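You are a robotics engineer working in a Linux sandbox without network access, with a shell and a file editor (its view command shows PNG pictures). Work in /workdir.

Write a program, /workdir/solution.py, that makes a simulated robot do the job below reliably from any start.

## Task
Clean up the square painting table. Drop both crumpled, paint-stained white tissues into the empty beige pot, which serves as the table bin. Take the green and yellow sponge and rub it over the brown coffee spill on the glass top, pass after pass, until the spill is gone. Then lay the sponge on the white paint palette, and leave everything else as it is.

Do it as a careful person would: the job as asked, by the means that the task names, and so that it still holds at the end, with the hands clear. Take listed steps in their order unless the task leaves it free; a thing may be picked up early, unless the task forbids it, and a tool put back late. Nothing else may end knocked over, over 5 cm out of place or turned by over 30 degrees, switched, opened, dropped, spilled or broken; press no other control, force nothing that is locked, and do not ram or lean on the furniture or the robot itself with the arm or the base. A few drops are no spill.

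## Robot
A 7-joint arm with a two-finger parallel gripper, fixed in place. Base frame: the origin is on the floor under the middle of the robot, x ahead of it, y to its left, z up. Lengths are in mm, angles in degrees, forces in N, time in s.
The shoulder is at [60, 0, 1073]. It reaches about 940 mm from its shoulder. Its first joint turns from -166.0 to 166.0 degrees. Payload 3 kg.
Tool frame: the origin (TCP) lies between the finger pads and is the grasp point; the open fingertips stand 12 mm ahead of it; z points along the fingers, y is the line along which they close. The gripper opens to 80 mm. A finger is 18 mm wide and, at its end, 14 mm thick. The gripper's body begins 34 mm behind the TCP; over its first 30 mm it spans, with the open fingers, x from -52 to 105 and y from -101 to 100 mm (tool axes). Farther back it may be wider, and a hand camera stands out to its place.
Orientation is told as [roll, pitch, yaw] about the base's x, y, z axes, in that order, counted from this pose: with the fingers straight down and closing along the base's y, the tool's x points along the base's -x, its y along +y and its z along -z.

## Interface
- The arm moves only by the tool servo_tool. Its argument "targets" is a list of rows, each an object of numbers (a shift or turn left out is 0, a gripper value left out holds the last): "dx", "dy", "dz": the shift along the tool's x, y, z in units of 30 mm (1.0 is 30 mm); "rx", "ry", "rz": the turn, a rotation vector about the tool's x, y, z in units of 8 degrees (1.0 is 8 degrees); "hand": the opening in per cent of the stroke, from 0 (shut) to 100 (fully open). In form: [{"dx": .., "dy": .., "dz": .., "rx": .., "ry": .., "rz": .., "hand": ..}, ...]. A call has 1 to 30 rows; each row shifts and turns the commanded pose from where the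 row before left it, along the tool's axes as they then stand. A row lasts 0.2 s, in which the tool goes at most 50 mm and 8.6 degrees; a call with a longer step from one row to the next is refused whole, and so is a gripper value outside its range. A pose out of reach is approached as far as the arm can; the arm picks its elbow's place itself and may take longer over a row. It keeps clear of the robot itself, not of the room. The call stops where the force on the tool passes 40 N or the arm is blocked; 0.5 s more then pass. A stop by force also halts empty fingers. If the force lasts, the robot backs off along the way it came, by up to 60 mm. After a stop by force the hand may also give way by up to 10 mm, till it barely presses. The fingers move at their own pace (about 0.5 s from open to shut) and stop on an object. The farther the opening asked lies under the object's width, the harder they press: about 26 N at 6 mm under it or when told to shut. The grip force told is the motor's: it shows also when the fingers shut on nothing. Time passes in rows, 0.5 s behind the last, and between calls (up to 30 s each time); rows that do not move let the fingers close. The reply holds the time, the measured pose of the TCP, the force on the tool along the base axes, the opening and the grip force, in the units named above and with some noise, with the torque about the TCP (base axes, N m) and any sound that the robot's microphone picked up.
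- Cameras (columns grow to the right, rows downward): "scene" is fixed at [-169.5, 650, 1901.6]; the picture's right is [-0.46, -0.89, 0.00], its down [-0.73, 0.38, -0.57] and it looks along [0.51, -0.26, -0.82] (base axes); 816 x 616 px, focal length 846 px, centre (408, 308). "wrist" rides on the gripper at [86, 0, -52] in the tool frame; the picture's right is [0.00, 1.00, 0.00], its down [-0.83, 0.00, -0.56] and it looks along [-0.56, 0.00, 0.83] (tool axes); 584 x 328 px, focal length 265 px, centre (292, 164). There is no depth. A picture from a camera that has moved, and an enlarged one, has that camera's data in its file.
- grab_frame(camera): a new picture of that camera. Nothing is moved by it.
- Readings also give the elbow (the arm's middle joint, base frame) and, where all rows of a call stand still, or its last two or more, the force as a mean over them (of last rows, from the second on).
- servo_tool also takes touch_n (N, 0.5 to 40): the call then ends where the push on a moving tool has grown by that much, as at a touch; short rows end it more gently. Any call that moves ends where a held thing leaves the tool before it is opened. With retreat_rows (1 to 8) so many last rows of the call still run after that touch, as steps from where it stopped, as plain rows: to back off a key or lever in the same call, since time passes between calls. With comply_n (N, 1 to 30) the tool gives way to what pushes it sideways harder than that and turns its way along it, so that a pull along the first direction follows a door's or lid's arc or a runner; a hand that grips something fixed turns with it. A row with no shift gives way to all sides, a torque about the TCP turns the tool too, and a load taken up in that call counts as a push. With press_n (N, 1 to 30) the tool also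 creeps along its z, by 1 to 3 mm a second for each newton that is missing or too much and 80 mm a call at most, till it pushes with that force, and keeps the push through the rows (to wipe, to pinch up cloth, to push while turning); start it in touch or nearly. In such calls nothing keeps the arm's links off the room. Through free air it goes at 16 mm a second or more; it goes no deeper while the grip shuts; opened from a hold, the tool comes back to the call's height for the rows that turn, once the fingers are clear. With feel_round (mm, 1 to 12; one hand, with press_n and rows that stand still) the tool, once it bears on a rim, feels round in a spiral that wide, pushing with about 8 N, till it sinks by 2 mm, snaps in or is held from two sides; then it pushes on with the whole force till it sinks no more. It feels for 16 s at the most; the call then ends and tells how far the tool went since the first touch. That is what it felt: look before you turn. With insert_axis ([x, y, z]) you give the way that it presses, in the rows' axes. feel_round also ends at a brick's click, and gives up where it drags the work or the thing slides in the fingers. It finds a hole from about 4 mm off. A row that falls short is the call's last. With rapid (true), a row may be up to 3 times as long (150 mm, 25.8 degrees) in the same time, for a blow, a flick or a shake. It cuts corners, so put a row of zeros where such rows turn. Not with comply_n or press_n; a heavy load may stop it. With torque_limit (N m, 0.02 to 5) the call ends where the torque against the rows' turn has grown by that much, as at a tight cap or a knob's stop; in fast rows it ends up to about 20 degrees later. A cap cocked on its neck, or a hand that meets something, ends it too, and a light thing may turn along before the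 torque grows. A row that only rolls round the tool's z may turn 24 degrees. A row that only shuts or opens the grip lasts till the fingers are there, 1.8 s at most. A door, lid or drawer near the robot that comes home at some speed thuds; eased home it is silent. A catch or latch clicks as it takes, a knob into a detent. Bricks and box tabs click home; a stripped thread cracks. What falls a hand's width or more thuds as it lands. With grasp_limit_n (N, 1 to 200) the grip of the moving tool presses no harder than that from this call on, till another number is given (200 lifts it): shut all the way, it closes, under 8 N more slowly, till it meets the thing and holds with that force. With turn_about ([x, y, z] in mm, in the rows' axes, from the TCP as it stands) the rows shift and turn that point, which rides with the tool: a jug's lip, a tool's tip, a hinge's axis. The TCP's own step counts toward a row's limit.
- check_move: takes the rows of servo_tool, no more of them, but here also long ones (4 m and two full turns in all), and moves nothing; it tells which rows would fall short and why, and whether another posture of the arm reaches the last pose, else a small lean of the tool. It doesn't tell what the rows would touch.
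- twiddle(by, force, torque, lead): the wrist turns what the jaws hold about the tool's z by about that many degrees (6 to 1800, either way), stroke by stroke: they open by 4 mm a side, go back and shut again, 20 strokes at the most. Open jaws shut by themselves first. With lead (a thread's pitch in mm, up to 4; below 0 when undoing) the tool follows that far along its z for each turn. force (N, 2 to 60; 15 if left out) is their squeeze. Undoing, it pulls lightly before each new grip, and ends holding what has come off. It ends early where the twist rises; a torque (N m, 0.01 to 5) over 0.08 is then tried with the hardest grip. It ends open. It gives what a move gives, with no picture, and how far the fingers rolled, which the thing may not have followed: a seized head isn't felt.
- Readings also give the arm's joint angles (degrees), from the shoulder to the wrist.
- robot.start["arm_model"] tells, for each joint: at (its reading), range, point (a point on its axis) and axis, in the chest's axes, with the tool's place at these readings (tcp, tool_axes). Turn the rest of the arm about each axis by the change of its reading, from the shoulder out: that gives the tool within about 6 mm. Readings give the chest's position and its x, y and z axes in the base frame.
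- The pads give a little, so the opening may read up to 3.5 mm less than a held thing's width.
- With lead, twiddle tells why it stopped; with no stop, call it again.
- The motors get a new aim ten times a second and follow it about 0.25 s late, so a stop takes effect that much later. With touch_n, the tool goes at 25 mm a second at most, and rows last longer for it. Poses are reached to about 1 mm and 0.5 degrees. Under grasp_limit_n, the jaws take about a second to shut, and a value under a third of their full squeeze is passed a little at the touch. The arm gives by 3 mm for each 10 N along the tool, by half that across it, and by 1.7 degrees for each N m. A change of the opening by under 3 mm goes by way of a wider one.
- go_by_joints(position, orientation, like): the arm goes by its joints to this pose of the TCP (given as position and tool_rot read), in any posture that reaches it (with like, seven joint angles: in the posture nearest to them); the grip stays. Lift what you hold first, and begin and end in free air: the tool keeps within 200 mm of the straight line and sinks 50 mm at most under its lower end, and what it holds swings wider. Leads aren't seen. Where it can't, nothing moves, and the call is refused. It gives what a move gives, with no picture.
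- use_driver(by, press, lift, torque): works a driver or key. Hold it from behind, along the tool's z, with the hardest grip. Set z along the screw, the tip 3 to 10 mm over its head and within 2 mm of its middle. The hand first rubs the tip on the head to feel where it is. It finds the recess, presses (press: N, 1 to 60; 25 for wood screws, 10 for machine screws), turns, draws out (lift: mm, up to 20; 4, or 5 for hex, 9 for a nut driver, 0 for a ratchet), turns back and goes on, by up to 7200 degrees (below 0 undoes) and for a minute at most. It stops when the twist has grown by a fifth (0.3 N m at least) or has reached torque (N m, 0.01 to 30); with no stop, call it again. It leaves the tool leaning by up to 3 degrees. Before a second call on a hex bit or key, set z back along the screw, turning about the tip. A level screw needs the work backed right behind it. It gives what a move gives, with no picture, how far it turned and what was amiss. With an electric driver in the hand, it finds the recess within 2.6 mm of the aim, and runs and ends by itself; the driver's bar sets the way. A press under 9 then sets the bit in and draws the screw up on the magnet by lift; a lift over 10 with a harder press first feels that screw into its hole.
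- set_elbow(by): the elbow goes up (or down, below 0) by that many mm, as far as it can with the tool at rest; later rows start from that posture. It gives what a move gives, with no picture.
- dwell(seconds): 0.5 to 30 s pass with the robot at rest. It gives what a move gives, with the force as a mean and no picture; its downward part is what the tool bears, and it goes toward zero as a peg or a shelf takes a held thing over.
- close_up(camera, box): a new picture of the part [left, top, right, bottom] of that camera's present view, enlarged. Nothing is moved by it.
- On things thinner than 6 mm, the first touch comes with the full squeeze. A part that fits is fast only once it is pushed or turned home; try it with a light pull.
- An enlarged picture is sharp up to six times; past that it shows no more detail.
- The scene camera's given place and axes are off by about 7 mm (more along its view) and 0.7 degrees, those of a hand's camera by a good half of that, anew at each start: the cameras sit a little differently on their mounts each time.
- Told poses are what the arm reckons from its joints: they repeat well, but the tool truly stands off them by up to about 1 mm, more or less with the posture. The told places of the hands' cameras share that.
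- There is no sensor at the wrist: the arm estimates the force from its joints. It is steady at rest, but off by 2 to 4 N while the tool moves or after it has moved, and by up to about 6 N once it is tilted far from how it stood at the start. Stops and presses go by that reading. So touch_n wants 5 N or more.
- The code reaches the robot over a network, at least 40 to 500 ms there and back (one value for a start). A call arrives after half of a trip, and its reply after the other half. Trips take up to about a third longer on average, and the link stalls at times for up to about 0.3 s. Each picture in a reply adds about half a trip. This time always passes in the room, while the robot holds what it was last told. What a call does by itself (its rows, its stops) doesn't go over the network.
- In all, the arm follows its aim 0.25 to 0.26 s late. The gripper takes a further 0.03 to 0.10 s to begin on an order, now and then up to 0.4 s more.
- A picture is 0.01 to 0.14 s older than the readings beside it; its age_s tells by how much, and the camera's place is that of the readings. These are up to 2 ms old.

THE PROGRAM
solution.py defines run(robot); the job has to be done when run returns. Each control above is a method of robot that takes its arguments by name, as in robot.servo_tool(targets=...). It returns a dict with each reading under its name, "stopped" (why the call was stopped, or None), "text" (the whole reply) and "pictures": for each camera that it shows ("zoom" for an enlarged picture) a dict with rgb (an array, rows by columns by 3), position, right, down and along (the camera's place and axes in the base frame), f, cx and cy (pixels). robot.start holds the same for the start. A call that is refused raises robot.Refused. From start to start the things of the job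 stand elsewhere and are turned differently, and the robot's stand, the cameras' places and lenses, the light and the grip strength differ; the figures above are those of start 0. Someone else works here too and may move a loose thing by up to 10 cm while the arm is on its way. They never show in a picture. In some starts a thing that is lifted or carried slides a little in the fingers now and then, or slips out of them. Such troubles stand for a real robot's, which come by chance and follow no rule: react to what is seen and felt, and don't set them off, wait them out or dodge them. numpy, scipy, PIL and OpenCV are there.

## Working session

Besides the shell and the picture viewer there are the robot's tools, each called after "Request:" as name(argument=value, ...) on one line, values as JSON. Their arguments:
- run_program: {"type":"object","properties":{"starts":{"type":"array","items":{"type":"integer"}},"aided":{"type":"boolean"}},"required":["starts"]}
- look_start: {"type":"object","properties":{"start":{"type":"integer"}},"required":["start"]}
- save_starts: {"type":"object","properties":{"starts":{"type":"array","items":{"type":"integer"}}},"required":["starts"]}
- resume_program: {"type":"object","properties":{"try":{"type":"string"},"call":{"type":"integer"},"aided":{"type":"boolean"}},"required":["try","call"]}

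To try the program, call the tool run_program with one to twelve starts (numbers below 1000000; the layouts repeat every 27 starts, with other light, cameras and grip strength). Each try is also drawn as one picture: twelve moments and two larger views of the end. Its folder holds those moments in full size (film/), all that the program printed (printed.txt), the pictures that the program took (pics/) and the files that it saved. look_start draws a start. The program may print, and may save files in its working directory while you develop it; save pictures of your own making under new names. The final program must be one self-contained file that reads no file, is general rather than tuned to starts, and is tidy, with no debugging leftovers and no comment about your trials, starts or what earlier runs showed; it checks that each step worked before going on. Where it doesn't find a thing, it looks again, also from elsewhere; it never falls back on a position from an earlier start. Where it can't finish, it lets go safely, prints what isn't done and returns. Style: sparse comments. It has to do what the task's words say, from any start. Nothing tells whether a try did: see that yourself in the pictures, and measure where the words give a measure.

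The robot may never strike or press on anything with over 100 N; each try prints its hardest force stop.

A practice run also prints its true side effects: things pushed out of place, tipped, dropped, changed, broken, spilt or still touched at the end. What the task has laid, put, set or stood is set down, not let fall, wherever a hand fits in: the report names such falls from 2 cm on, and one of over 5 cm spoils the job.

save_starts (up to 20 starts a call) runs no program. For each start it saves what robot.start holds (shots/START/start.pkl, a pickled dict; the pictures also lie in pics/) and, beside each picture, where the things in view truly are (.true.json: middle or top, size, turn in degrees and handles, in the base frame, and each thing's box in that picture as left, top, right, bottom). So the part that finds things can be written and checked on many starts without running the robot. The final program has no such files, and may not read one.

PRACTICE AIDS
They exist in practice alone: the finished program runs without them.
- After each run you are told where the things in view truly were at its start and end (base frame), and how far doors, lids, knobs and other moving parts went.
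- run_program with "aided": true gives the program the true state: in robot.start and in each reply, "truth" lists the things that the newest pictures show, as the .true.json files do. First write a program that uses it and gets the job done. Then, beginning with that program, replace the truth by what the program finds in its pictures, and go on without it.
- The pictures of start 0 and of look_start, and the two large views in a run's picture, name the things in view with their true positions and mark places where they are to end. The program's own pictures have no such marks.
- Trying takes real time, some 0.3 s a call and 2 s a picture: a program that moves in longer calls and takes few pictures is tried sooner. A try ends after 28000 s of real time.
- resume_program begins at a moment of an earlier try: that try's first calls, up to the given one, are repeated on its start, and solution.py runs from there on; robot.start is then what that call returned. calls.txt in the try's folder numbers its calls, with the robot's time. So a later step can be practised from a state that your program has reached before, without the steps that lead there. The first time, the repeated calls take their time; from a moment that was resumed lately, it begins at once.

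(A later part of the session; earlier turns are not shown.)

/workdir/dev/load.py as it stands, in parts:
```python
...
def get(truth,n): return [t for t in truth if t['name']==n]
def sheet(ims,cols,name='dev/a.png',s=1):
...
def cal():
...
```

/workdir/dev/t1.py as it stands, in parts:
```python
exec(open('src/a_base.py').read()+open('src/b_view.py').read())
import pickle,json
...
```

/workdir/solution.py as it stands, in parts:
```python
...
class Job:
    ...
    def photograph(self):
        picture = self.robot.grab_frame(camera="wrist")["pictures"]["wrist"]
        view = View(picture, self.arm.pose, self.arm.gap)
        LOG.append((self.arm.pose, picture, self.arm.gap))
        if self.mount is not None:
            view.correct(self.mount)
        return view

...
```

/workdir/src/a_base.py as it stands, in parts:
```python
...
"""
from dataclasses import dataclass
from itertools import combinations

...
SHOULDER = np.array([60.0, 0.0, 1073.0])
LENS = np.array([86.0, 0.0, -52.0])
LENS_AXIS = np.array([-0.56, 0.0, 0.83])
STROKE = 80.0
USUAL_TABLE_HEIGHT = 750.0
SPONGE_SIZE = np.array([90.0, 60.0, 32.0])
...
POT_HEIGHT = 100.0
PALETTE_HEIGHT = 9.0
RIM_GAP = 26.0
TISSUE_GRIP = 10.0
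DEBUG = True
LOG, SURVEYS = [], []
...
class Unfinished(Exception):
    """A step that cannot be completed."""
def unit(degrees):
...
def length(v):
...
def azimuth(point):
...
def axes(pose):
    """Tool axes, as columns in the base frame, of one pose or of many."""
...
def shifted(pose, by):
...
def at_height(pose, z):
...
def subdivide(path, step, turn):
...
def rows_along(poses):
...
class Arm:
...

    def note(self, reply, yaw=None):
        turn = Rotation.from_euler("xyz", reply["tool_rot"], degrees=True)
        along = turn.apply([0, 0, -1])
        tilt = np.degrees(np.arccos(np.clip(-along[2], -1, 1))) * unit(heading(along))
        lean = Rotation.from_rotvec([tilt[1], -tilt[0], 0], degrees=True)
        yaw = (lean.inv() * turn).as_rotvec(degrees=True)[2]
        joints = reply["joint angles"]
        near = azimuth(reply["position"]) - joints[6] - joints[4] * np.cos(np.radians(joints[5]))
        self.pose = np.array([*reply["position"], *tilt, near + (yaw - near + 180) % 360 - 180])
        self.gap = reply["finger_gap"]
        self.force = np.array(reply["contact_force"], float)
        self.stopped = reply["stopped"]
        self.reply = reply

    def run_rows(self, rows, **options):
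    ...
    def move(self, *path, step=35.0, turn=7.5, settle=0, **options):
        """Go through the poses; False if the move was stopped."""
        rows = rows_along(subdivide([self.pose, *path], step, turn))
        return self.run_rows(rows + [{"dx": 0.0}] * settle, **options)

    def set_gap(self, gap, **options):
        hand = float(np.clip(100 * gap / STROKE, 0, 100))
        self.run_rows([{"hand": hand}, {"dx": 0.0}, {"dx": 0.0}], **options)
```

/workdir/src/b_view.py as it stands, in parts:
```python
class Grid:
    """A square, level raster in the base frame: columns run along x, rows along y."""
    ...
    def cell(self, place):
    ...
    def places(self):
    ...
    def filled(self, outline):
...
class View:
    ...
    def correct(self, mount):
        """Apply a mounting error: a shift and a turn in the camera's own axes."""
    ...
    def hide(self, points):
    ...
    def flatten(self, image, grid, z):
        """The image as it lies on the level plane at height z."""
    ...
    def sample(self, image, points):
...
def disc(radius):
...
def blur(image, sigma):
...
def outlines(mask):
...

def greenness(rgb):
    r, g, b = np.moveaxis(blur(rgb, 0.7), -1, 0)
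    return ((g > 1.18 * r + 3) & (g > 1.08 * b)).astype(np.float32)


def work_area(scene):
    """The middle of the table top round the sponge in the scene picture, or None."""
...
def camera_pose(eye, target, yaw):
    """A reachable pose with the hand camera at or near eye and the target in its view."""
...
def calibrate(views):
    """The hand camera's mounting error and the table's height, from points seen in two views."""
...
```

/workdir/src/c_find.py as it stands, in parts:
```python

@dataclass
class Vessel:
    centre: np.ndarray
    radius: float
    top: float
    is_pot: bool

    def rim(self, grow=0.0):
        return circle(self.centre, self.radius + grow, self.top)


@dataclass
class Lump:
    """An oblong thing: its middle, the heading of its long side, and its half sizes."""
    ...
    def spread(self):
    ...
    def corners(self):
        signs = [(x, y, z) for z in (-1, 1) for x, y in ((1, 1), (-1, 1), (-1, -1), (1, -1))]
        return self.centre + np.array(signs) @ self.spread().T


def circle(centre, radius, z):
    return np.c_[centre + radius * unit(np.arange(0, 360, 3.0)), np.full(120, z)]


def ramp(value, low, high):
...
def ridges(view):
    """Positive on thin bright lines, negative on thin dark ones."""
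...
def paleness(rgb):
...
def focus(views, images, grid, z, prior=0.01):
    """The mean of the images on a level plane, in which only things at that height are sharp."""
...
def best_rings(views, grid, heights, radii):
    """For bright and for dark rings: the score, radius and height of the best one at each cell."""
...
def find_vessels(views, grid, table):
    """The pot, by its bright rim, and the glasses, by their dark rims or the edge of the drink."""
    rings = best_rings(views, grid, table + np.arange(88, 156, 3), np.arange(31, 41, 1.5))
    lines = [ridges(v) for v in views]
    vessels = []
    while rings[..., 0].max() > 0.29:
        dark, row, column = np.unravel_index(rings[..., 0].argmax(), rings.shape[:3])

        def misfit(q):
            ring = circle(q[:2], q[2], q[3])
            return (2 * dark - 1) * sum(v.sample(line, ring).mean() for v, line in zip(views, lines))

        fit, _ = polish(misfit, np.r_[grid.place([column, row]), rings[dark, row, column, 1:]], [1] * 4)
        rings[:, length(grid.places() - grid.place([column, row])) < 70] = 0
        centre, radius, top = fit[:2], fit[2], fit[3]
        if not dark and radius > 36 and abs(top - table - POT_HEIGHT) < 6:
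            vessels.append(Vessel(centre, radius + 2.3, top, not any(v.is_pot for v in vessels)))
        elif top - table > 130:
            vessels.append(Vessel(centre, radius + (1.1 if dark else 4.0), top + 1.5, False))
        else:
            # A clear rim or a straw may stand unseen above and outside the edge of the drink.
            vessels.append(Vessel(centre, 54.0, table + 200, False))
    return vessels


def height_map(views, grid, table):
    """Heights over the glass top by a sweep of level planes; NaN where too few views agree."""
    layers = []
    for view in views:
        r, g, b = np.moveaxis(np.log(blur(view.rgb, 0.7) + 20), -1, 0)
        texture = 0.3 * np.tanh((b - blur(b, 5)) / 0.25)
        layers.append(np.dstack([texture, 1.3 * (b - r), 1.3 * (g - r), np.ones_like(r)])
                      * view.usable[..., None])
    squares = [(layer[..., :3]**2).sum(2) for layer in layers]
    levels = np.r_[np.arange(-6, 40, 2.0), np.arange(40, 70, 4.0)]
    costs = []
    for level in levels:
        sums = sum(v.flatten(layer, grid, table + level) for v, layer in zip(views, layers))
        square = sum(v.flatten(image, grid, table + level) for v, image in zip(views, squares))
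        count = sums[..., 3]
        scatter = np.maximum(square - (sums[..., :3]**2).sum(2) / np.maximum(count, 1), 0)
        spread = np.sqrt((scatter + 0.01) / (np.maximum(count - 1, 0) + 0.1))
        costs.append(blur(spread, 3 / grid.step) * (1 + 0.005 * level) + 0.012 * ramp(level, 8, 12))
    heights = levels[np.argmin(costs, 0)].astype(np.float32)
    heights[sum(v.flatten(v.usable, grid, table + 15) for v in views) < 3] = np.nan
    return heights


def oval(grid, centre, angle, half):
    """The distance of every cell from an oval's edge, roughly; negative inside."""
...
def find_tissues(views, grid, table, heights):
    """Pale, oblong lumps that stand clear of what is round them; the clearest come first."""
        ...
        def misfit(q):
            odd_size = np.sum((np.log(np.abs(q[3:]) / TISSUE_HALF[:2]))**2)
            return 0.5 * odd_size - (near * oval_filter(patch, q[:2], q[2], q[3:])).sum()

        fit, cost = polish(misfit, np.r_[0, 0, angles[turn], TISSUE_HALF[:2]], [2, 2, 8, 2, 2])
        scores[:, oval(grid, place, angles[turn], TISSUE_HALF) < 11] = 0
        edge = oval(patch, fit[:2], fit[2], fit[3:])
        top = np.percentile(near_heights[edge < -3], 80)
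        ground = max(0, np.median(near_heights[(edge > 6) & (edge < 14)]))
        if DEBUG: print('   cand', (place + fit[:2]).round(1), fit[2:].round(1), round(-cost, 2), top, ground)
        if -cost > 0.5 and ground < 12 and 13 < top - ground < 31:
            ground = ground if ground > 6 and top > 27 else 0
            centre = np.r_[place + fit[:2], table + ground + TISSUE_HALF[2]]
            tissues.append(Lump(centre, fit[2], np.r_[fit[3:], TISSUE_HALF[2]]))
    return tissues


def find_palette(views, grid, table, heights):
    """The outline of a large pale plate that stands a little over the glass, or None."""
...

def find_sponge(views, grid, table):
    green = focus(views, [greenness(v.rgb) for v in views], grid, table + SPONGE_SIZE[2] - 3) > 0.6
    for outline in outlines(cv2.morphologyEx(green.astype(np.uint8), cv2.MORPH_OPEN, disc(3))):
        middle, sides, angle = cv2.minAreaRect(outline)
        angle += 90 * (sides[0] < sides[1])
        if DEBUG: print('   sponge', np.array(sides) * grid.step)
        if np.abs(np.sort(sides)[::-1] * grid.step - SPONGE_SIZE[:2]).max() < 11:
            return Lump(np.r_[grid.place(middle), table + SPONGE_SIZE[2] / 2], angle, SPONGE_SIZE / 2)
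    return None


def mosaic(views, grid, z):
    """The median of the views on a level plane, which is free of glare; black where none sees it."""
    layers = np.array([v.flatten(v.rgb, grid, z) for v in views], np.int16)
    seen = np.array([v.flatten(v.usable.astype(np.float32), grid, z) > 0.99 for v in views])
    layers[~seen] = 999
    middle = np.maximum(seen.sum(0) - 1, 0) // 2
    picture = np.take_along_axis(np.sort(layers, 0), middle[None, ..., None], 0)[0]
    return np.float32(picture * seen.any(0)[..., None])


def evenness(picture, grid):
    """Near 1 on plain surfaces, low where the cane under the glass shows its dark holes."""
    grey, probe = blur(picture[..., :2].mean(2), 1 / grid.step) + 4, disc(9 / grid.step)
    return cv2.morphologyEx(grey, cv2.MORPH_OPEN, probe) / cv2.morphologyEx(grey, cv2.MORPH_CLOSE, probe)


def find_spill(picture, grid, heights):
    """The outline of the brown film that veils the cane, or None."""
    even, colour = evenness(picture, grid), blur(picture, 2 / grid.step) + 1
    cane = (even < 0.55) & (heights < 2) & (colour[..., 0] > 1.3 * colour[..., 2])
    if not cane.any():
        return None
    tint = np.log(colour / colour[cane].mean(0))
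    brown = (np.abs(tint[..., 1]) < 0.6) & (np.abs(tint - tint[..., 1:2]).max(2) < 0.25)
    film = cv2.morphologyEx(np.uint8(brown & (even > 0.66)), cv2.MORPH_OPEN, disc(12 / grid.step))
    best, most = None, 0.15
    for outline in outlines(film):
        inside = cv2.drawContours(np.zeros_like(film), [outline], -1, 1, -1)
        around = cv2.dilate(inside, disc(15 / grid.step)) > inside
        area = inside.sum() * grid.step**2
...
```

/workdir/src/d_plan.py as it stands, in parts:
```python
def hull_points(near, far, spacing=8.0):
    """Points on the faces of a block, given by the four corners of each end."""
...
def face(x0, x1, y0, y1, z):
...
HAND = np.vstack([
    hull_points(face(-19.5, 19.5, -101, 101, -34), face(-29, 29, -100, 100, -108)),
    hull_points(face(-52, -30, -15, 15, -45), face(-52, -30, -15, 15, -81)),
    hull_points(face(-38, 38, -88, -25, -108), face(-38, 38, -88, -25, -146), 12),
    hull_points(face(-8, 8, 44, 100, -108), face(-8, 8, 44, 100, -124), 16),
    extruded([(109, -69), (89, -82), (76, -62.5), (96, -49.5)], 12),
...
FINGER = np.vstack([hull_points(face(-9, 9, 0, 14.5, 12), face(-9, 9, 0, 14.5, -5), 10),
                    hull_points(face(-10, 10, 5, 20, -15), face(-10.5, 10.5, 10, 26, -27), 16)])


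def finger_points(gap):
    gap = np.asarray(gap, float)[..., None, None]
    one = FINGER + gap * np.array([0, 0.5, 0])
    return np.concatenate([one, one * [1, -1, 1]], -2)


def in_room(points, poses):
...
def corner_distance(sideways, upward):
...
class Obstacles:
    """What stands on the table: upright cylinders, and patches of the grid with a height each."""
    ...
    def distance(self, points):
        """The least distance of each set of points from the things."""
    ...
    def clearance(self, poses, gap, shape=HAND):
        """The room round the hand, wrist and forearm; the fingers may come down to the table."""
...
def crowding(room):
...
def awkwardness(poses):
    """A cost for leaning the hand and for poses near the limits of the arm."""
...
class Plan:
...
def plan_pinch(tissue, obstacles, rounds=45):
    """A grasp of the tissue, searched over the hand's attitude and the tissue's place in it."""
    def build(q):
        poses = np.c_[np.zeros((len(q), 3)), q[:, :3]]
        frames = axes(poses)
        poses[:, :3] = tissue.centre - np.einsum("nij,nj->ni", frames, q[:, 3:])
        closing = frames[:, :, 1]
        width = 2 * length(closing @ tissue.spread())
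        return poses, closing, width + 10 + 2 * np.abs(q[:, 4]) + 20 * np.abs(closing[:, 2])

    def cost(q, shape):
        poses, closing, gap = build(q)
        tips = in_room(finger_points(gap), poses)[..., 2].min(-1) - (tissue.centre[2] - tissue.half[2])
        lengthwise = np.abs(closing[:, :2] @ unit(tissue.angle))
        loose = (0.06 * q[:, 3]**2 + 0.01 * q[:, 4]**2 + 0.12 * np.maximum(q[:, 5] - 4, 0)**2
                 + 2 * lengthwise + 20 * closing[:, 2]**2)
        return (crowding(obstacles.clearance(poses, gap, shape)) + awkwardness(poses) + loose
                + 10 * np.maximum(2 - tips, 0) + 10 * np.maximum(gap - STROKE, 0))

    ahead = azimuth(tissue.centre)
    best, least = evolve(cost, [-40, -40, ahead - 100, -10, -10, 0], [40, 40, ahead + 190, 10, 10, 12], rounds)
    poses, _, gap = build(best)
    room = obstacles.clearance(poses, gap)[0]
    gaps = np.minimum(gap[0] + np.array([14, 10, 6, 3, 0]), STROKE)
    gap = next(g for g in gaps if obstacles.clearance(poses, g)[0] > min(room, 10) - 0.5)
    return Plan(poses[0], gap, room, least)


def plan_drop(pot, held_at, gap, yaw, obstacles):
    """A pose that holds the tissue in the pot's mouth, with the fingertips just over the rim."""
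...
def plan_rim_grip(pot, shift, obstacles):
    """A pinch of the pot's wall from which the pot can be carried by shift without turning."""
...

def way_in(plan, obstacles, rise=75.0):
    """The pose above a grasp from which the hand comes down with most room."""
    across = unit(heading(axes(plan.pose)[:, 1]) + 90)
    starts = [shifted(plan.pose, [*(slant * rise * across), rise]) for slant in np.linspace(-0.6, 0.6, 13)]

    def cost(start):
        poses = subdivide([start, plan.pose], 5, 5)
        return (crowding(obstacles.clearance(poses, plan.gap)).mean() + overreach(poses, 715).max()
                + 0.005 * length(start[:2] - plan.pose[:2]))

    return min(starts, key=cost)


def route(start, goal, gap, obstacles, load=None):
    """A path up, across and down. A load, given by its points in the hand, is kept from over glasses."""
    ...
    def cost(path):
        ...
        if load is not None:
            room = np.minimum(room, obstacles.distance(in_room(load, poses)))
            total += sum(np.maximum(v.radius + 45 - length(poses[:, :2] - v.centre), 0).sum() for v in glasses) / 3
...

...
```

View /workdir/dev/a.png

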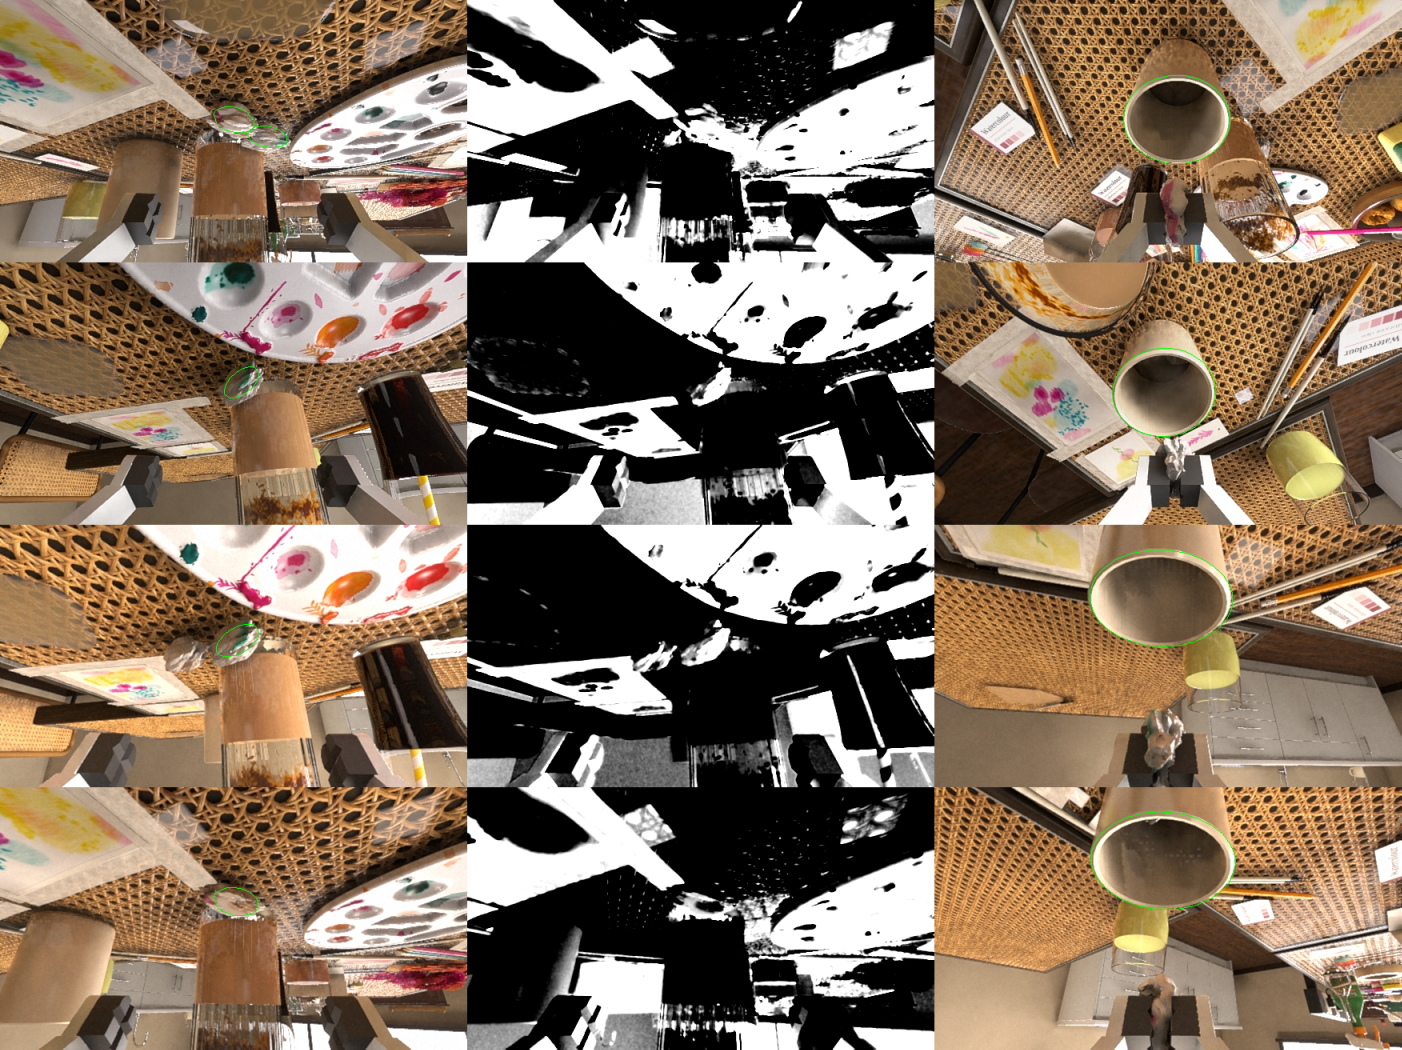

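```bash
cd /workdir && python3 - <<'E'
import re
def sub(f,a,b):
    s=open(f).read();assert s.count(a)==1,(f,a,s.count(a));open(f,'w').write(s.replace(a,b))
A,B,C,D='src/a_base.py','src/b_view.py','src/c_find.py','src/d_plan.py'
sub(A,'from dataclasses import dataclass\n','from contextlib import suppress\nfrom dataclasses import dataclass, replace\n')
sub(A,'LENS_AXIS = np.array([-0.56, 0.0, 0.83])\n','')
sub(A,'TISSUE_GRIP = 10.0\n','''TISSUE_COUNT = 2
SPONGE_HOLD = 24.0
SPONGE_LIFT = 32.0
TISSUE_GRIP, SPONGE_GRIP, POT_GRIP = 10.0, 17.0, 200.0
WIPE_PUSH = 6.0
REST = {"dx": 0.0}
''')
sub(A,'def note(self, reply, yaw=None):','def note(self, reply):')
sub(A,'        joints = reply["joint angles"]\n','        self.joints = joints = reply["joint angles"]\n')
sub(A,'rows + [{"dx": 0.0}] * settle','rows + [REST] * settle')
sub(A,'''        self.run_rows([{"hand": hand}, {"dx": 0.0}, {"dx": 0.0}], **options)
''','''        self.run_rows([{"hand": hand}, REST, REST, REST], **options)

    def raise_elbow(self):
        if abs(self.joints[2]) > 25:
            self.note(self.robot.set_elbow(by=200))

    def untwist(self):
        """Bring the arm back into its upright plane; for use high over the table."""
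        _, lean, twist, bend, _, nod, _ = self.joints
        if abs(twist) > 35:
            ahead = azimuth(self.pose)
            like = [ahead, lean * np.cos(np.radians(twist)), 0, bend, 0, nod, ahead - self.pose[5]]
            with suppress(self.robot.Refused):
                self.note(self.robot.go_by_joints(position=self.reply["position"], like=list(map(float, like)),
                                                  orientation=self.reply["tool_rot"]))
''')
sub(C,'''@dataclass
class Vessel:
    centre: np.ndarray
    radius: float
    top: float
    is_pot: bool

    def rim(self, grow=0.0):
        return circle(self.centre, self.radius + grow, self.top)


@dataclass
''','''@dataclass(eq=False)
class Vessel:
    """An upright cylinder to keep clear of, and the ring by which it is seen."""
    centre: np.ndarray
    radius: float
    top: float
    ring_radius: float
    ring_z: float
    ring_sign: int
    is_pot: bool = False

    def gone_from(self, view):
        ring = circle(self.centre, self.ring_radius, self.ring_z)
        seen = view.sample(view.usable, ring) > 0.99
        if DEBUG and seen.mean() > 0.7: print('  ring', self.centre.round(), round(self.ring_sign * view.sample(ridges(view), ring)[seen].mean(), 2))
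        return seen.mean() > 0.7 and self.ring_sign * view.sample(ridges(view), ring)[seen].mean() < 0.1


@dataclass(eq=False)
''')
sub(C,'''        return self.centre + np.array(signs) @ self.spread().T
''','''        return self.centre + np.array(signs) @ self.spread().T

    def shown(self, view, image, scale):
        """The mean of the image over the middle of the thing."""
        inside = view.outline(self.centre + scale * (self.corners() - self.centre)) > 0
        return image[inside].mean() if inside.any() else 0.0
''')
sub(C,'''        if not dark and radius > 36 and abs(top - table - POT_HEIGHT) < 6:
            vessels.append(Vessel(centre, radius + 2.3, top, not any(v.is_pot for v in vessels)))
        elif top - table > 130:
            vessels.append(Vessel(centre, radius + (1.1 if dark else 4.0), top + 1.5, False))
''','''        ring = radius, top, 1 - 2 * dark
        if not dark and radius > 36 and abs(top - table - POT_HEIGHT) < 6:
            vessels.append(Vessel(centre, radius + 2.3, top, *ring, not any(v.is_pot for v in vessels)))
        elif top - table > 130:
            vessels.append(Vessel(centre, radius + (1.1 if dark else 4.0), top + 1.5, *ring))
''')
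sub(C,'''table + 200, False))
    return vessels
''','''table + 200, *ring))
    return vessels


def find_pot_again(view, pot):
    """The middle of the pot's rim in one view, at or near where it last stood, or None."""
    grid = Grid(pot.centre, 165, 1.5)
    scores = best_rings([view], grid, [pot.ring_z], [pot.ring_radius])[0, ..., 0]
    if DEBUG: print('  pot again', round(scores.max(), 2), grid.place(np.unravel_index(scores.argmax(), scores.shape)[::-1]) - pot.centre)
    if scores.max() < 0.36:
        return None
    return grid.place(np.unravel_index(scores.argmax(), scores.shape)[::-1])
''')
sub(C,'ground = max(0, np.median(near_heights[(edge > 6) & (edge < 14)]))','ground = max(0, np.percentile(near_heights[(edge > 7) & (edge < 17)], 35))')
sub(C,"if DEBUG: print('   cand'","if DEBUG and -cost > 0.47: print('   cand'")
s=open(C).read();s=s[:s.index('def find_sponge')]+'''def find_sponge(views, grid, table):
    """The sponge, by its green top; it lies on the glass or on the palette."""
    greens = [greenness(v.rgb) for v in views]
    planes = [(focus(views, greens, grid, ground + SPONGE_SIZE[2] - 3), ground)
              for ground in (table, table + PALETTE_HEIGHT)]
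    green = np.uint8(np.maximum(planes[0][0], planes[1][0]) > 0.6)
    for outline in outlines(cv2.morphologyEx(green, cv2.MORPH_OPEN, disc(3))):
        near = cv2.dilate(cv2.drawContours(np.zeros_like(green), [outline], -1, 1, -1), disc(4))
        plane, ground = max(planes, key=lambda p: (near * p[0]**3).sum() / (near * p[0]).sum())
        for top in outlines(cv2.morphologyEx(np.uint8(near * plane > 0.6), cv2.MORPH_OPEN, disc(3)))[:1]:
            middle, sides, angle = cv2.minAreaRect(top)
            if np.abs(np.sort(sides)[::-1] * grid.step - SPONGE_SIZE[:2]).max() < 12:
                centre = np.r_[grid.place(middle), ground + SPONGE_SIZE[2] / 2]
                return Lump(centre, angle + 90 * (sides[0] < sides[1]), SPONGE_SIZE / 2)
    return None


def mosaic(views, grid, z):
    """The median of the views on a level plane, which is free of glare; black where none sees it."""
    layers = np.array([v.flatten(v.rgb, grid, z) for v in views], np.int16)
    seen = np.array([v.flatten(v.usable.astype(np.float32), grid, z) > 0.99 for v in views])
    layers[~seen] = 999
    middle = np.maximum(seen.sum(0) - 1, 0) // 2
    picture = np.take_along_axis(np.sort(layers, 0), middle[None, ..., None], 0)[0]
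    return np.float32(picture * seen.any(0)[..., None])


def evenness(picture, grid):
    """Near 1 on plain surfaces, low where the cane under the glass shows its dark holes."""
    grey, probe = blur(picture[..., :2].mean(2), 1 / grid.step) + 4, disc(9 / grid.step)
    return cv2.morphologyEx(grey, cv2.MORPH_OPEN, probe) / cv2.morphologyEx(grey, cv2.MORPH_CLOSE, probe)


def coffee_coloured(picture, grid, cane):
    """Where the picture has about the mean colour of the cane, as the spill has."""
    colour = blur(picture, 2 / grid.step) + 1
    tint = np.log(colour / colour[cane].mean(0))
    return (np.abs(tint[..., 1]) < 0.6) & (np.abs(tint - tint[..., 1:2]).max(2) < 0.25)


def find_cane(picture, grid, heights):
    colour = blur(picture, 3 / grid.step)
    return (evenness(picture, grid) < 0.58) & (heights < 2) & (colour[..., 0] > 1.3 * colour[..., 2] + 8)


def find_spill(picture, grid, heights, cane):
    """The outline of the brown film that veils the cane, or None."""
    if not cane.any():
        return None
    film = np.uint8(coffee_coloured(picture, grid, cane) & (evenness(picture, grid) > 0.66))
    best, most = None, 0.15
    for outline in outlines(cv2.morphologyEx(film, cv2.MORPH_OPEN, disc(12 / grid.step))):
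        inside = cv2.drawContours(np.zeros_like(film), [outline], -1, 1, -1)
        around = cv2.dilate(inside, disc(15 / grid.step)) > inside
        area = inside.sum() * grid.step**2
        score = cane[around].mean() * (heights[inside > 0] < 4).mean() * min(1, area / 4000)
        if score > most and area < 16000:
            best, most = grid.place(outline[:, 0]), score
    return best


def find_traces(views, grid, table, region):
    """The places in the region where close views still show a film over the cane."""
    traces = np.zeros_like(region)
    for view in views:
        picture = mosaic([view], grid, table - 2)
        seen = region & (cv2.erode(np.uint8(picture.any(2)), disc(4 / grid.step)) > 0)
        if seen.any():
            even = evenness(picture, grid)
            clear = min(np.median(even[seen]), 0.35)
            film = seen & coffee_coloured(picture, grid, seen) & (even > clear + 0.2)
            traces |= cv2.morphologyEx(np.uint8(film), cv2.MORPH_OPEN, disc(4 / grid.step)) > 0
    return grid.places()[traces]
'''
open(C,'w').write(s)

sub(D,'[-40, -40, ahead - 100, -10, -10, 0], [40, 40, ahead + 190, 10, 10, 12], rounds)','[-40, -40, ahead - 100, -13, -11, 0], [40, 40, ahead + 190, 13, 11, 15], rounds)')
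sub(D,'''                 + 2 * lengthwise + 20 * closing[:, 2]**2)''','''                 + np.maximum(length(q[:, [3, 5]]) - 12, 0)**2 + 2 * lengthwise + 20 * closing[:, 2]**2)''')
sub(D,'room = np.minimum(room, obstacles.distance(in_room(load, poses)))','room = np.minimum(room, 2 * obstacles.distance(in_room(load, poses)))')
sub(D,'''def finger_points(gap):''','''def finger_points(gap):''')
sub(D,'''face(-10.5, 10.5, 10, 26, -27), 16)])
''','''face(-10.5, 10.5, 10, 26, -27), 16)])
HELD_TISSUE = 22 * np.r_[np.eye(3), -np.eye(3)] + [0, 0, 8]
HELD_SPONGE = hull_points(*[face(-46, 46, -31, 31, SPONGE_HOLD - z) for z in (0, SPONGE_SIZE[2])], 20)
''')
s=open(D).read()
s=s.replace('''def way_in(''','''def plan_parking(pot, pinch, bare, obstacles):
    """A place on bare glass where the pot is out of the way of the pinch, or None."""
    grid = obstacles.grid
    free = ndimage.distance_transform_edt(bare | (length(grid.places() - pot.centre) < pot.radius + 14))
    poses = subdivide([way_in(pinch, obstacles), pinch.pose], 20, 5)
    hand = in_room(np.r_[HAND, finger_points(pinch.gap)], poses).reshape(-1, 3)
    options = []
    for place in pot.centre + np.vstack([far * unit(np.arange(0, 360, 15)) for far in range(25, 130, 15)]):
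        way = np.linspace(pot.centre, place, 6)[1:]
        room = corner_distance(length(hand[:, :2] - place) - pot.radius, hand[:, 2] - pot.top).min()
        berth = obstacles.distance(np.array([circle(p, pot.radius, obstacles.table + 5) for p in way]))
        floor = grid.step * ndimage.map_coordinates(free, grid.cell(way).T[::-1], order=1)
        if berth.min() > 3 and floor.min() > pot.radius - 4 and floor[-1] > pot.radius:
            options.append((crowding(room) + crowding(berth[-1]) + 0.03 * length(place - pot.centre)
                            + 0.1 * max(length(place - SHOULDER[:2]) - 820, 0), place))
    options = sorted(options, key=lambda option: option[0])[:6]
    if DEBUG: print('  parking', [(round(c, 1), p - pot.centre) for c, p in options])
    if not options:
        return None
    return min(options, key=lambda o: o[0] + plan_rim_grip(pot, o[1] - pot.centre, obstacles).cost)[1]


def plan_upright(place, yaws, liked_yaw, obstacles):
    """The best of some turns of the open, upright hand at one place."""
    poses = np.array([[*place, 0, 0, yaw] for yaw in yaws], float)
    room = obstacles.clearance(poses, STROKE)
    costs = crowding(room) + awkwardness(poses) + 0.01 * np.abs(poses[:, 5] - liked_yaw)
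    best = costs.argmin()
    return Plan(poses[best], STROKE, room[best], costs[best])


def strokes(stain, yaw, table):
    """Passes to and fro, lane by lane, that carry the sponge over and past all the stain's points."""
    frame = np.array([unit(yaw), unit(yaw + 90)])
    low, high = (stain @ frame.T).min(0), (stain @ frame.T).max(0)
    reach = np.maximum((high - low - SPONGE_SIZE[:2]) / 2 + [9, 12], [4, 14])
    lanes = np.linspace(-1, 1, 3 + int(reach[0] / 30))
    ends = np.array([(lane, side) for lane in [*lanes, *lanes[::-1]] for side in (-1, 1, -1)])
    return np.array([[*p, table + SPONGE_HOLD, 0, 0, yaw] for p in ((low + high) / 2 + reach * ends) @ frame])


def viewing_poses(stain, yaw, table):
    """Low poses from which the camera sees past the held sponge, strip by strip, all of the stain."""
    middle = (stain.min(0) + stain.max(0)) / 2
    reach = max(np.abs((stain - middle) @ unit(yaw)).max() - 6, 0)
    offsets = 56 + np.linspace(-reach, reach, 2 + int(reach / 13))
    return np.array([[*(middle + o * unit(yaw)), table + SPONGE_HOLD + SPONGE_LIFT, 0, 0, yaw] for o in offsets])


def plan_wiping_yaw(spill, bare, obstacles):
    """The turn of the hand at which the sponge keeps to bare glass and the hand has most room."""
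    def cost(yaw):
        passes = strokes(spill, yaw, obstacles.table)
        poses = np.r_[passes, viewing_poses(spill, yaw, obstacles.table)]
        swept = cv2.convexHull(np.ascontiguousarray(in_room(HELD_SPONGE, passes).reshape(-1, 3)[:, :2]))
        stray = (obstacles.grid.filled(swept[:, 0]) & ~bare).sum() * obstacles.grid.step**2
        room = np.minimum(obstacles.clearance(poses, SPONGE_SIZE[1]),
                          2 * obstacles.distance(in_room(HELD_SPONGE, poses)) + 6)
        return 0.01 * stray + crowding(room.min()) + awkwardness(poses).max()

    return min(azimuth(spill.mean(0)) + np.arange(-96, 188, 4), key=cost)


def way_in(''')
open(D,'w').write(s)
E
cat > src/e_job.py <<'E'


class TableMap:
    """What stands and lies on the table, as a set of views shows it."""

    def __init__(self, grid, table, views=()):
        self.grid, self.table = grid, table
        self.vessels, self.tissues = [], []
        self.pot = self.sponge = self.palette = self.spill = None
        self.clutter = self.bare = np.zeros((grid.size, grid.size), bool)
        if views:
            self.read(views)

    def read(self, views):
        grid, table = self.grid, self.table
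        self.vessels = find_vessels(views, grid, table)
        self.pot = next((v for v in self.vessels if v.is_pot), None)
        for vessel in self.vessels:
            body = np.r_[circle(vessel.centre, min(vessel.radius + 1, 42), min(vessel.top, table + 150)),
                         circle(vessel.centre, min(vessel.radius - 1, 39), table)]
            for view in views:
                view.hide(body)
        heights = height_map(views, grid, table)
        picture = mosaic(views, grid, table - 3)
        cane = find_cane(picture, grid, heights)
        self.tissues = find_tissues(views, grid, table, heights)
        self.palette = find_palette(views, grid, table, heights)
        self.sponge = find_sponge(views, grid, table)
        self.spill = find_spill(picture, grid, heights, cane)

        lumps = np.zeros(cane.shape, np.uint8)
        for lump in filter(None, [*self.tissues, self.sponge]):
            lumps |= grid.filled(lump.corners()[:4])
        lumps = cv2.dilate(lumps, disc(10 / grid.step)) > 0
        light = blur(picture[..., 0], 4)
        tall = np.uint8((heights > 18) & ~lumps & (light > 0.22 * np.percentile(light, 95)))
        self.clutter = cv2.morphologyEx(tall, cv2.MORPH_OPEN, disc(12 / grid.step)) > 0
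        bare = np.uint8(cane | lumps)
        if self.spill is not None:
            bare |= grid.filled(self.spill)
        bare = cv2.morphologyEx(bare, cv2.MORPH_CLOSE, disc(5 / grid.step))
        self.bare = cv2.morphologyEx(bare, cv2.MORPH_OPEN, disc(8 / grid.step)) > 0
        if DEBUG: self.heights, self.picture = heights, picture

    def obstacles(self, *without):
        grid, table = self.grid, self.table
        tall = self.clutter.copy()
        if self.sponge and self.sponge not in without:
            tall |= grid.filled(self.sponge.corners()[:4])
        patches = [(tall, table + 36)]
        patches += [(oval(grid, t.centre[:2], t.angle, t.half) < -5, t.centre[2] + 6)
                    for t in self.tissues if t not in without]
        if self.palette is not None:
            patches.append((grid.filled(self.palette), table + PALETTE_HEIGHT))
        return Obstacles(table, [v for v in self.vessels if v not in without], grid, patches)

    def palette_middle(self):
        return self.grid.places()[self.grid.filled(self.palette)].mean(0)

    def palette_gone_from(self, view):
        z = self.table + PALETTE_HEIGHT
        expected = self.grid.filled(self.palette) & (view.flatten(view.usable, self.grid, z) > 0)
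        if DEBUG: print('  palette', expected.sum(), round(view.flatten(paleness(view.rgb), self.grid, z)[expected].mean(), 2))
        return expected.any() and view.flatten(paleness(view.rgb), self.grid, z)[expected].mean() < 0.6

    def sponge_gone_from(self, view):
        green = view.flatten(greenness(view.rgb), self.grid, self.sponge.corners()[4, 2] - 2) > 0.5
        expected = self.grid.filled(self.sponge.corners()[:4])
        if DEBUG: print('  sponge shown', round(green[expected].mean(), 2))
        return green[expected].mean() < 0.88

    def sponge_on_palette(self):
        palette = self.palette.astype(np.float32)
        return cv2.pointPolygonTest(palette, tuple(map(float, self.sponge.centre[:2])), True) > 35


class Job:
    def __init__(self, robot):
        self.robot = robot
        self.arm = Arm(robot)
        self.table = USUAL_TABLE_HEIGHT
        self.middle = self.mount = self.map = None
        self.map_is_fresh = False
        self.spill = self.pot_home = self.doubted = None
        self.load = self.resting_pose = None
        self.binned = 0

    # Moving

    def travel(self, goal):
        path = route(self.arm.pose, goal, self.arm.gap, self.map.obstacles(), self.load)
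        arrived = self.arm.move(*path, step=35 if self.load is None else 20, settle=2)
        if DEBUG and (not arrived or np.abs(self.arm.pose - goal).max() > 3): print('TRAVEL', goal.round(), (self.arm.pose - goal).round(1), np.round(self.arm.joints), self.arm.stopped)
        if arrived:
            self.arm.raise_elbow()
        return arrived

    def come_down(self, goal, touch=9):
        """Close in on goal in stages, so that errors are taken out; False if something is in the way."""
        start = self.arm.pose
        for part in (0.6, 1.0):
            if not self.arm.move(start + part * (goal - start), step=5, settle=1, touch_n=touch):
                break
        if DEBUG: print('  down', (self.arm.pose - goal).round(1), self.arm.force, np.round(self.arm.joints), self.arm.stopped)
        return length(self.arm.pose[:3] - goal[:3]) < 7

    def rise(self, by):
        return self.arm.move(shifted(self.arm.pose, [0, 0, by]), step=10)

    def holding(self):
        """Whether the load is still between the fingers; if not, the hand is made ready again."""
        if self.load is not None and (self.arm.gap < 2 or "left" in str(self.arm.stopped)):
            if DEBUG: print('LOST', self.arm.pose, self.arm.gap, self.arm.stopped)
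            self.load = None
            self.rise(30)
            self.arm.set_gap(STROKE)
        return self.load is not None

    def put_down(self):
        """Set whatever is held down where it last rested, and open the hand."""
        if self.holding() and self.travel(shifted(self.resting_pose, [0, 0, SPONGE_LIFT])):
            self.come_down(self.resting_pose, touch=6)
        if self.holding():
            self.arm.set_gap(min(self.arm.gap + 50, STROKE))
            self.load = None
            self.rise(60)

    # Looking

    def photograph(self):
        picture = self.robot.grab_frame(camera="wrist")["pictures"]["wrist"]
        view = View(picture, self.arm.pose, self.arm.gap)
        LOG.append((self.arm.pose, picture, self.arm.gap))
        if self.mount is not None:
            view.correct(self.mount)
        if self.load is not None:
            view.hide(in_room(1.1 * self.load, self.arm.pose))
        return view

    def find_work_area(self):
        home = self.arm.pose
        self.middle = work_area(View(self.robot.start["pictures"]["scene"]))
        for aside in (-150, 150):
            if self.middle is None:
                self.arm.move(shifted(home, [0, aside, 40]), settle=2)
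                self.middle = work_area(View(self.robot.grab_frame(camera="scene")["pictures"]["scene"]))
        if self.middle is None:
            raise Unfinished("the table with the sponge was not found")
        self.map = TableMap(Grid(self.middle + 70 * unit(azimuth(self.middle)), 390, 1.5), self.table)

    def survey(self, offset):
        """Map the table from a raster of views, offset outward and sideways from its middle."""
        ahead = azimuth(self.middle)
        frame = np.array([unit(ahead), unit(ahead + 90)])
        stations = [(out, side, 170, 0.75 * out + 25) for i, out in enumerate((-30, 100, 230))
                    for side in (-180, -60, 60, 180)[::(-1)**i]]
        if self.mount is None:
            stations = [(-120, 0, 0, 60), (0, -160, 85, 0), *stations, (200, 0, 170, 0)]
        views = []
        for out, side, spin, aim in stations:
            eye, target = self.middle + (np.array([[out, side], [aim, 0]]) + offset) @ frame
            pose = camera_pose([*eye, self.table + 355], np.r_[target, self.table], ahead + spin)
            if not self.travel(pose) and not (self.rise(40) and self.travel(pose)):
                raise Unfinished("the arm was blocked on its way over the table")
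            views.append(self.photograph())
            self.arm.untwist()
        SURVEYS.append((len(LOG) - len(views), len(LOG), self.middle))
        if self.mount is None:
            self.mount, self.table = calibrate(views)
        self.map = TableMap(self.map.grid, self.table, views)
        self.map_is_fresh = True
        if DEBUG: print('survey', round(self.arm.reply['clock']), [(*v.centre.round(), round(v.radius)) for v in self.map.vessels], self.map.sponge and (self.map.sponge.centre, round(self.map.sponge.angle)), self.map.spill is not None, self.map.palette is not None)
        if self.map.spill is not None and (self.spill is None or area(self.map.spill) > 1.1 * area(self.spill)):
            self.spill = self.map.spill

    def search(self, found):
        """Look the table over, from other places each time, until found() holds."""
        for offset in ((0, 0), (55, -60), (-55, 50)):
            if self.map_is_fresh and found():
                return True
            self.survey(offset)
        return bool(found())

    def look_down_at(self, place, yaw):
        self.travel(camera_pose([*place[:2], self.table + 340], np.r_[place[:2], self.table], yaw))
        return self.photograph()

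    def in_doubt(self, place, view, gone=False):
        """Whether the view calls for a new survey. A place that a new survey bore out is trusted."""
        gone = gone or any(v.gone_from(view) for v in self.map.vessels if v.top - v.ring_z < 5
                           and view.position[2] > v.top + 80 and length(v.centre - place[:2]) < 200)
        if not gone or (self.doubted is not None and length(self.doubted - place[:2]) < 6):
            return False
        if DEBUG: print('DOUBT', place)
        self.doubted, self.map_is_fresh = place[:2], False
        return True

    # The tissues and the pot

    def move_pot(self, place):
        """Pinch the pot by its rim and carry it, just off the glass, to the place."""
        pot = self.map.pot
        plan = plan_rim_grip(pot, place - pot.centre, self.map.obstacles(pot))
        if DEBUG: print('pot', place - pot.centre, plan)
        if plan.room < 2:
            raise Unfinished("there is no room to take hold of the pot")
        self.map_is_fresh = False
        if not self.travel(shifted(plan.pose, [0, 0, 70])):
            return
        seen = find_pot_again(self.photograph(), pot)
        if seen is not None and length(seen - pot.centre) > 5:
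            return
        self.arm.set_gap(plan.gap)
        if self.come_down(plan.pose, touch=7):
            self.arm.set_gap(0, grasp_limit_n=POT_GRIP)
            goal = shifted(plan.pose, place - pot.centre)
            if DEBUG: print('  rim', self.arm.gap)
            if self.arm.move(shifted(plan.pose, [0, 0, 6]), shifted(goal, [0, 0, 6]), step=5):
                if DEBUG: print('  rim', self.arm.gap, self.arm.force); self.photograph()
                self.come_down(goal, touch=7)
            self.arm.set_gap(plan.gap)
        self.rise(60)
        self.arm.set_gap(STROKE)

    def restore_pot(self):
        for _ in range(4):
            if self.pot_home is None:
                return
            if not self.search(lambda: self.map.pot):
                break
            if length(self.map.pot.centre - self.pot_home) < 12:
                self.pot_home = None
            else:
                self.move_pot(self.pot_home)
        if self.pot_home is not None:
            raise Unfinished("the pot is not back in its place")

    def make_room(self, tissue, plan):
        """Stand the pot aside if it hems the tissue in; True if that was tried."""
        pot = self.map.pot
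        if plan.cost < 28 or length(pot.centre - tissue.centre[:2]) > 160:
            return False
        easier = plan_pinch(tissue, self.map.obstacles(tissue, pot))
        if DEBUG: print('easier', easier)
        if easier.cost > plan.cost - 10:
            return False
        place = plan_parking(pot, easier, self.map.bare, self.map.obstacles(pot))
        if place is None:
            return False
        if self.pot_home is None:
            self.pot_home = pot.centre
        self.move_pot(place)
        return True

    def pick_tissue(self, tissue, plan):
        above = way_in(plan, self.map.obstacles(tissue))
        if not self.travel(above):
            return False
        view = self.photograph()
        if DEBUG: print('  tissue shown', round(tissue.shown(view, paleness(view.rgb), 0.7), 2))
        if self.in_doubt(tissue.centre, view, tissue.shown(view, paleness(view.rgb), 0.7) < 0.2):
            return False
        self.arm.set_gap(plan.gap)
        self.arm.move(above)
        if self.come_down(plan.pose):
            self.arm.set_gap(0, grasp_limit_n=TISSUE_GRIP)
            self.load, self.resting_pose = HELD_TISSUE, plan.pose
            self.map.tissues.remove(tissue)
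        self.arm.move(above, step=8)
        if DEBUG: print('  lifted', self.arm.gap)
        return self.holding()

    def drop_tissue(self, held_at):
        pot = self.map.pot
        for _ in range(4):
            plan = plan_drop(pot, held_at, self.arm.gap + 35, self.arm.pose[5], self.map.obstacles())
            self.travel(shifted(plan.pose, [0, 0, 60]))
            if not self.holding():
                return
            seen = find_pot_again(self.photograph(), pot)
            if seen is None:
                seen = find_pot_again(self.look_down_at(pot.centre, azimuth(pot.centre) + 170), pot)
                self.travel(shifted(plan.pose, [0, 0, 60]))
            if seen is None:
                break
            if length(seen - pot.centre) > 4:
                pot.centre = seen
            elif self.come_down(plan.pose) and self.holding():
                self.arm.set_gap(plan.gap)
                self.load = None
                self.rise(60)
                self.arm.set_gap(STROKE)
                return
        self.put_down()

    def look_into_pot(self):
        pot = self.map.pot
        view = self.look_down_at(pot.centre, azimuth(pot.centre) + 170)
        return view, pot_contents(view, pot, self.table)

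    def bin_easiest(self, tissues):
        plans = [plan_pinch(t, self.map.obstacles(t)) for t in tissues]
        tissue, plan = min(zip(tissues, plans), key=lambda pair: pair[1].cost)
        held_at = axes(plan.pose).T @ (tissue.centre - plan.pose[:3])
        if DEBUG: print('pinch', plan.pose, round(plan.room, 1), round(plan.cost, 1), held_at)
        if self.make_room(tissue, plan):
            return
        if plan.room < -1:
            raise Unfinished("a tissue lies where the hand does not fit")
        self.map_is_fresh = False
        view, before = self.look_into_pot()
        if self.in_doubt(tissue.centre, view) or not self.pick_tissue(tissue, plan):
            return
        self.drop_tissue(held_at * [1, 0, 1])
        change = self.look_into_pot()[1] - before
        if DEBUG: print('  pot change', round((np.abs(change - np.median(change)) > 0.15).mean(), 2))
        self.binned += (np.abs(change - np.median(change)) > 0.15).mean() > 0.06

    def loose_tissues(self):
        """The tissues still to be binned, and any that missed the pot."""
        return [t for i, t in enumerate(self.map.tissues)
                if i < TISSUE_COUNT - self.binned or length(t.centre[:2] - self.map.pot.centre) < 130]

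    def bin_tissues(self):
        for _ in range(14):
            self.search(lambda: self.map.pot and (self.binned >= TISSUE_COUNT or self.map.tissues))
            if not self.map.pot:
                raise Unfinished("the pot was not found")
            if not self.loose_tissues():
                break
            self.bin_easiest(self.loose_tissues())
        else:
            raise Unfinished("a tissue could not be brought to the pot")
        if self.binned < TISSUE_COUNT:
            print(f"Not certain: no tissue is left in sight, but only {self.binned} showed in the pot.")
        self.restore_pot()

    # The sponge

    def take_sponge(self, liked_yaw):
        for _ in range(6):
            if self.holding():
                return
            if not self.search(lambda: self.map.sponge and self.map.palette is not None):
                raise Unfinished("the sponge or the palette was not found")
            sponge = self.map.sponge
            place = sponge.centre + [0, 0, SPONGE_HOLD - sponge.half[2]]
            plan = plan_upright(place, sponge.angle + 180 * np.arange(-2, 3), liked_yaw, self.map.obstacles(sponge))
            if DEBUG: print('sponge', plan.pose, round(plan.room, 1), round(plan.cost, 1))
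            self.map_is_fresh = False
            if not self.travel(shifted(plan.pose, [0, 0, 70])):
                continue
            view = self.photograph()
            if self.in_doubt(place, view, self.map.sponge_gone_from(view)):
                continue
            if self.come_down(plan.pose, touch=7):
                self.arm.set_gap(0, grasp_limit_n=SPONGE_GRIP)
                self.load, self.resting_pose, self.map.sponge = HELD_SPONGE, plan.pose, None
            self.rise(SPONGE_LIFT)
            if DEBUG: print('  lifted', self.arm.gap)
        if not self.holding():
            raise Unfinished("the sponge could not be picked up")

    def rub(self, stain, yaw):
        passes = strokes(stain, yaw, self.table)
        if not self.travel(shifted(passes[0], [0, 0, SPONGE_LIFT])):
            return
        self.come_down(passes[0], touch=7)
        self.resting_pose = passes.mean(0)
        if self.holding():
            self.arm.run_rows([REST] * 8 + rows_along(subdivide(passes, 11, 5)), press_n=WIPE_PUSH)
            if DEBUG: print('  rubbed', self.arm.pose - passes[-1], self.arm.force, self.arm.gap, self.arm.stopped)
        if self.holding():
            self.rise(SPONGE_LIFT)

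    def inspect(self, yaw, region):
        """What is left of the spill; None if the look was cut short."""
        views = []
        for pose in viewing_poses(self.spill, yaw, self.table):
            if not (self.holding() and self.travel(pose)):
                return None
            views.append(self.photograph())
        return find_traces(views, self.map.grid, self.table, region)

    def wipe_spill(self):
        if not self.search(lambda: self.spill is not None):
            raise Unfinished("the spill was not found")
        grid = self.map.grid
        middle, radius = cv2.minEnclosingCircle(self.spill.astype(np.float32))
        bare = self.map.bare | grid.filled(self.spill)
        region = bare & (length(grid.places() - middle) < radius + 25)
        yaw = plan_wiping_yaw(self.spill, bare, self.map.obstacles(self.map.sponge))
        if DEBUG: print('wipe', np.array(middle), round(radius), round(yaw))
        for attempt in range(1, 10):
            self.take_sponge(yaw)
            self.rub(self.spill, yaw)
            traces = self.inspect(yaw, region)
            if traces is None:
                continue
            if DEBUG: print('  traces', len(traces), len(traces) and traces.mean(0))
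            if not len(traces):
                return
            self.spill = cv2.convexHull(np.float32(np.r_[self.spill, traces]))[:, 0].astype(float)
            if attempt % 3 == 0:
                self.put_down()
        raise Unfinished("some of the spill is left")

    def lay_sponge(self):
        for _ in range(6):
            self.take_sponge(self.arm.pose[5])
            place = np.r_[self.map.palette_middle(), self.table + PALETTE_HEIGHT + SPONGE_HOLD]
            yaws = azimuth(place) + np.arange(-95, 190, 5)
            plan = plan_upright(place, yaws, self.arm.pose[5], self.map.obstacles())
            if DEBUG: print('lay', plan.pose, round(plan.room, 1), round(plan.cost, 1))
            if self.travel(shifted(plan.pose, [0, 0, SPONGE_LIFT - PALETTE_HEIGHT])) and self.holding():
                view = self.photograph()
                if not self.in_doubt(place, view, self.map.palette_gone_from(view)):
                    self.resting_pose = shifted(plan.pose, [0, 0, -2])
            self.put_down()
            if not self.search(lambda: self.map.sponge and self.map.palette is not None):
                raise Unfinished("the sponge or the palette was not found")
            if self.map.sponge_on_palette():
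                return
        raise Unfinished("the sponge did not come to lie on the palette")

    def withdraw(self):
        """Leave nothing in the hand, the pot in its place and the hand well over the table."""
        if self.map is not None:
            self.put_down()
            try:
                self.restore_pot()
            finally:
                self.arm.move(at_height(self.arm.pose, max(self.arm.pose[2], self.table + 250)))


def run(robot):
    job = Job(robot)
    steps = [("finding the table", job.find_work_area),
             ("binning the tissues", job.bin_tissues),
             ("wiping up the spill", job.wipe_spill),
             ("laying the sponge on the palette", job.lay_sponge)]
    try:
        while steps:
            steps[0][1]()
            steps.pop(0)
    except (Unfinished, robot.Refused) as reason:
        print(f"Not done: {', '.join(name for name, _ in steps)} ({reason}).")
    try:
        job.withdraw()
    except (Unfinished, robot.Refused) as reason:
        print(f"Not done: leaving everything in its place ({reason}).")
E
python3 - <<'E'
def sub(f,a,b):
    s=open(f).read();assert s.count(a)==1,(f,a,s.count(a));open(f,'w').write(s.replace(a,b))
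sub('/workdir/src/b_view.py','def greenness(','def area(outline):\n    return cv2.contourArea(np.float32(outline))\n\n\ndef greenness(')
sub('/workdir/src/c_find.py','def height_map(','''def pot_contents(view, pot, table):
    """The log brightness, place by place, of what lies in the pot."""
    grid = Grid(pot.centre, 36, 1.0)
    grey = blur(view.flatten(np.float32(view.rgb.mean(2)), grid, table + 25), 1.5)
    return np.log(grey + 12)[length(grid.places() - pot.centre) < 30]


def height_map(''')
E
cat > dev/wrap.py <<'E'
import pickle
_run=run
def run(robot):
    try: _run(robot)
    finally: pickle.dump((LOG,SURVEYS),open('log.pkl','wb'))
E
cat > dev/t13.py <<'E'
exec(open('dev/load.py').read())
ims=[]
for n,V,truth,z in cal():
    if n[9:] in ('7','2'): continue
    c=np.array(get(truth,'ribbed glass')[0]['centre'][:2]);c=c-60*unit(azimuth(c))
    print(n);G=Grid(c,390,1.5);M=TableMap(G,z,V)
    im=np.ascontiguousarray(M.picture.astype(np.uint8))
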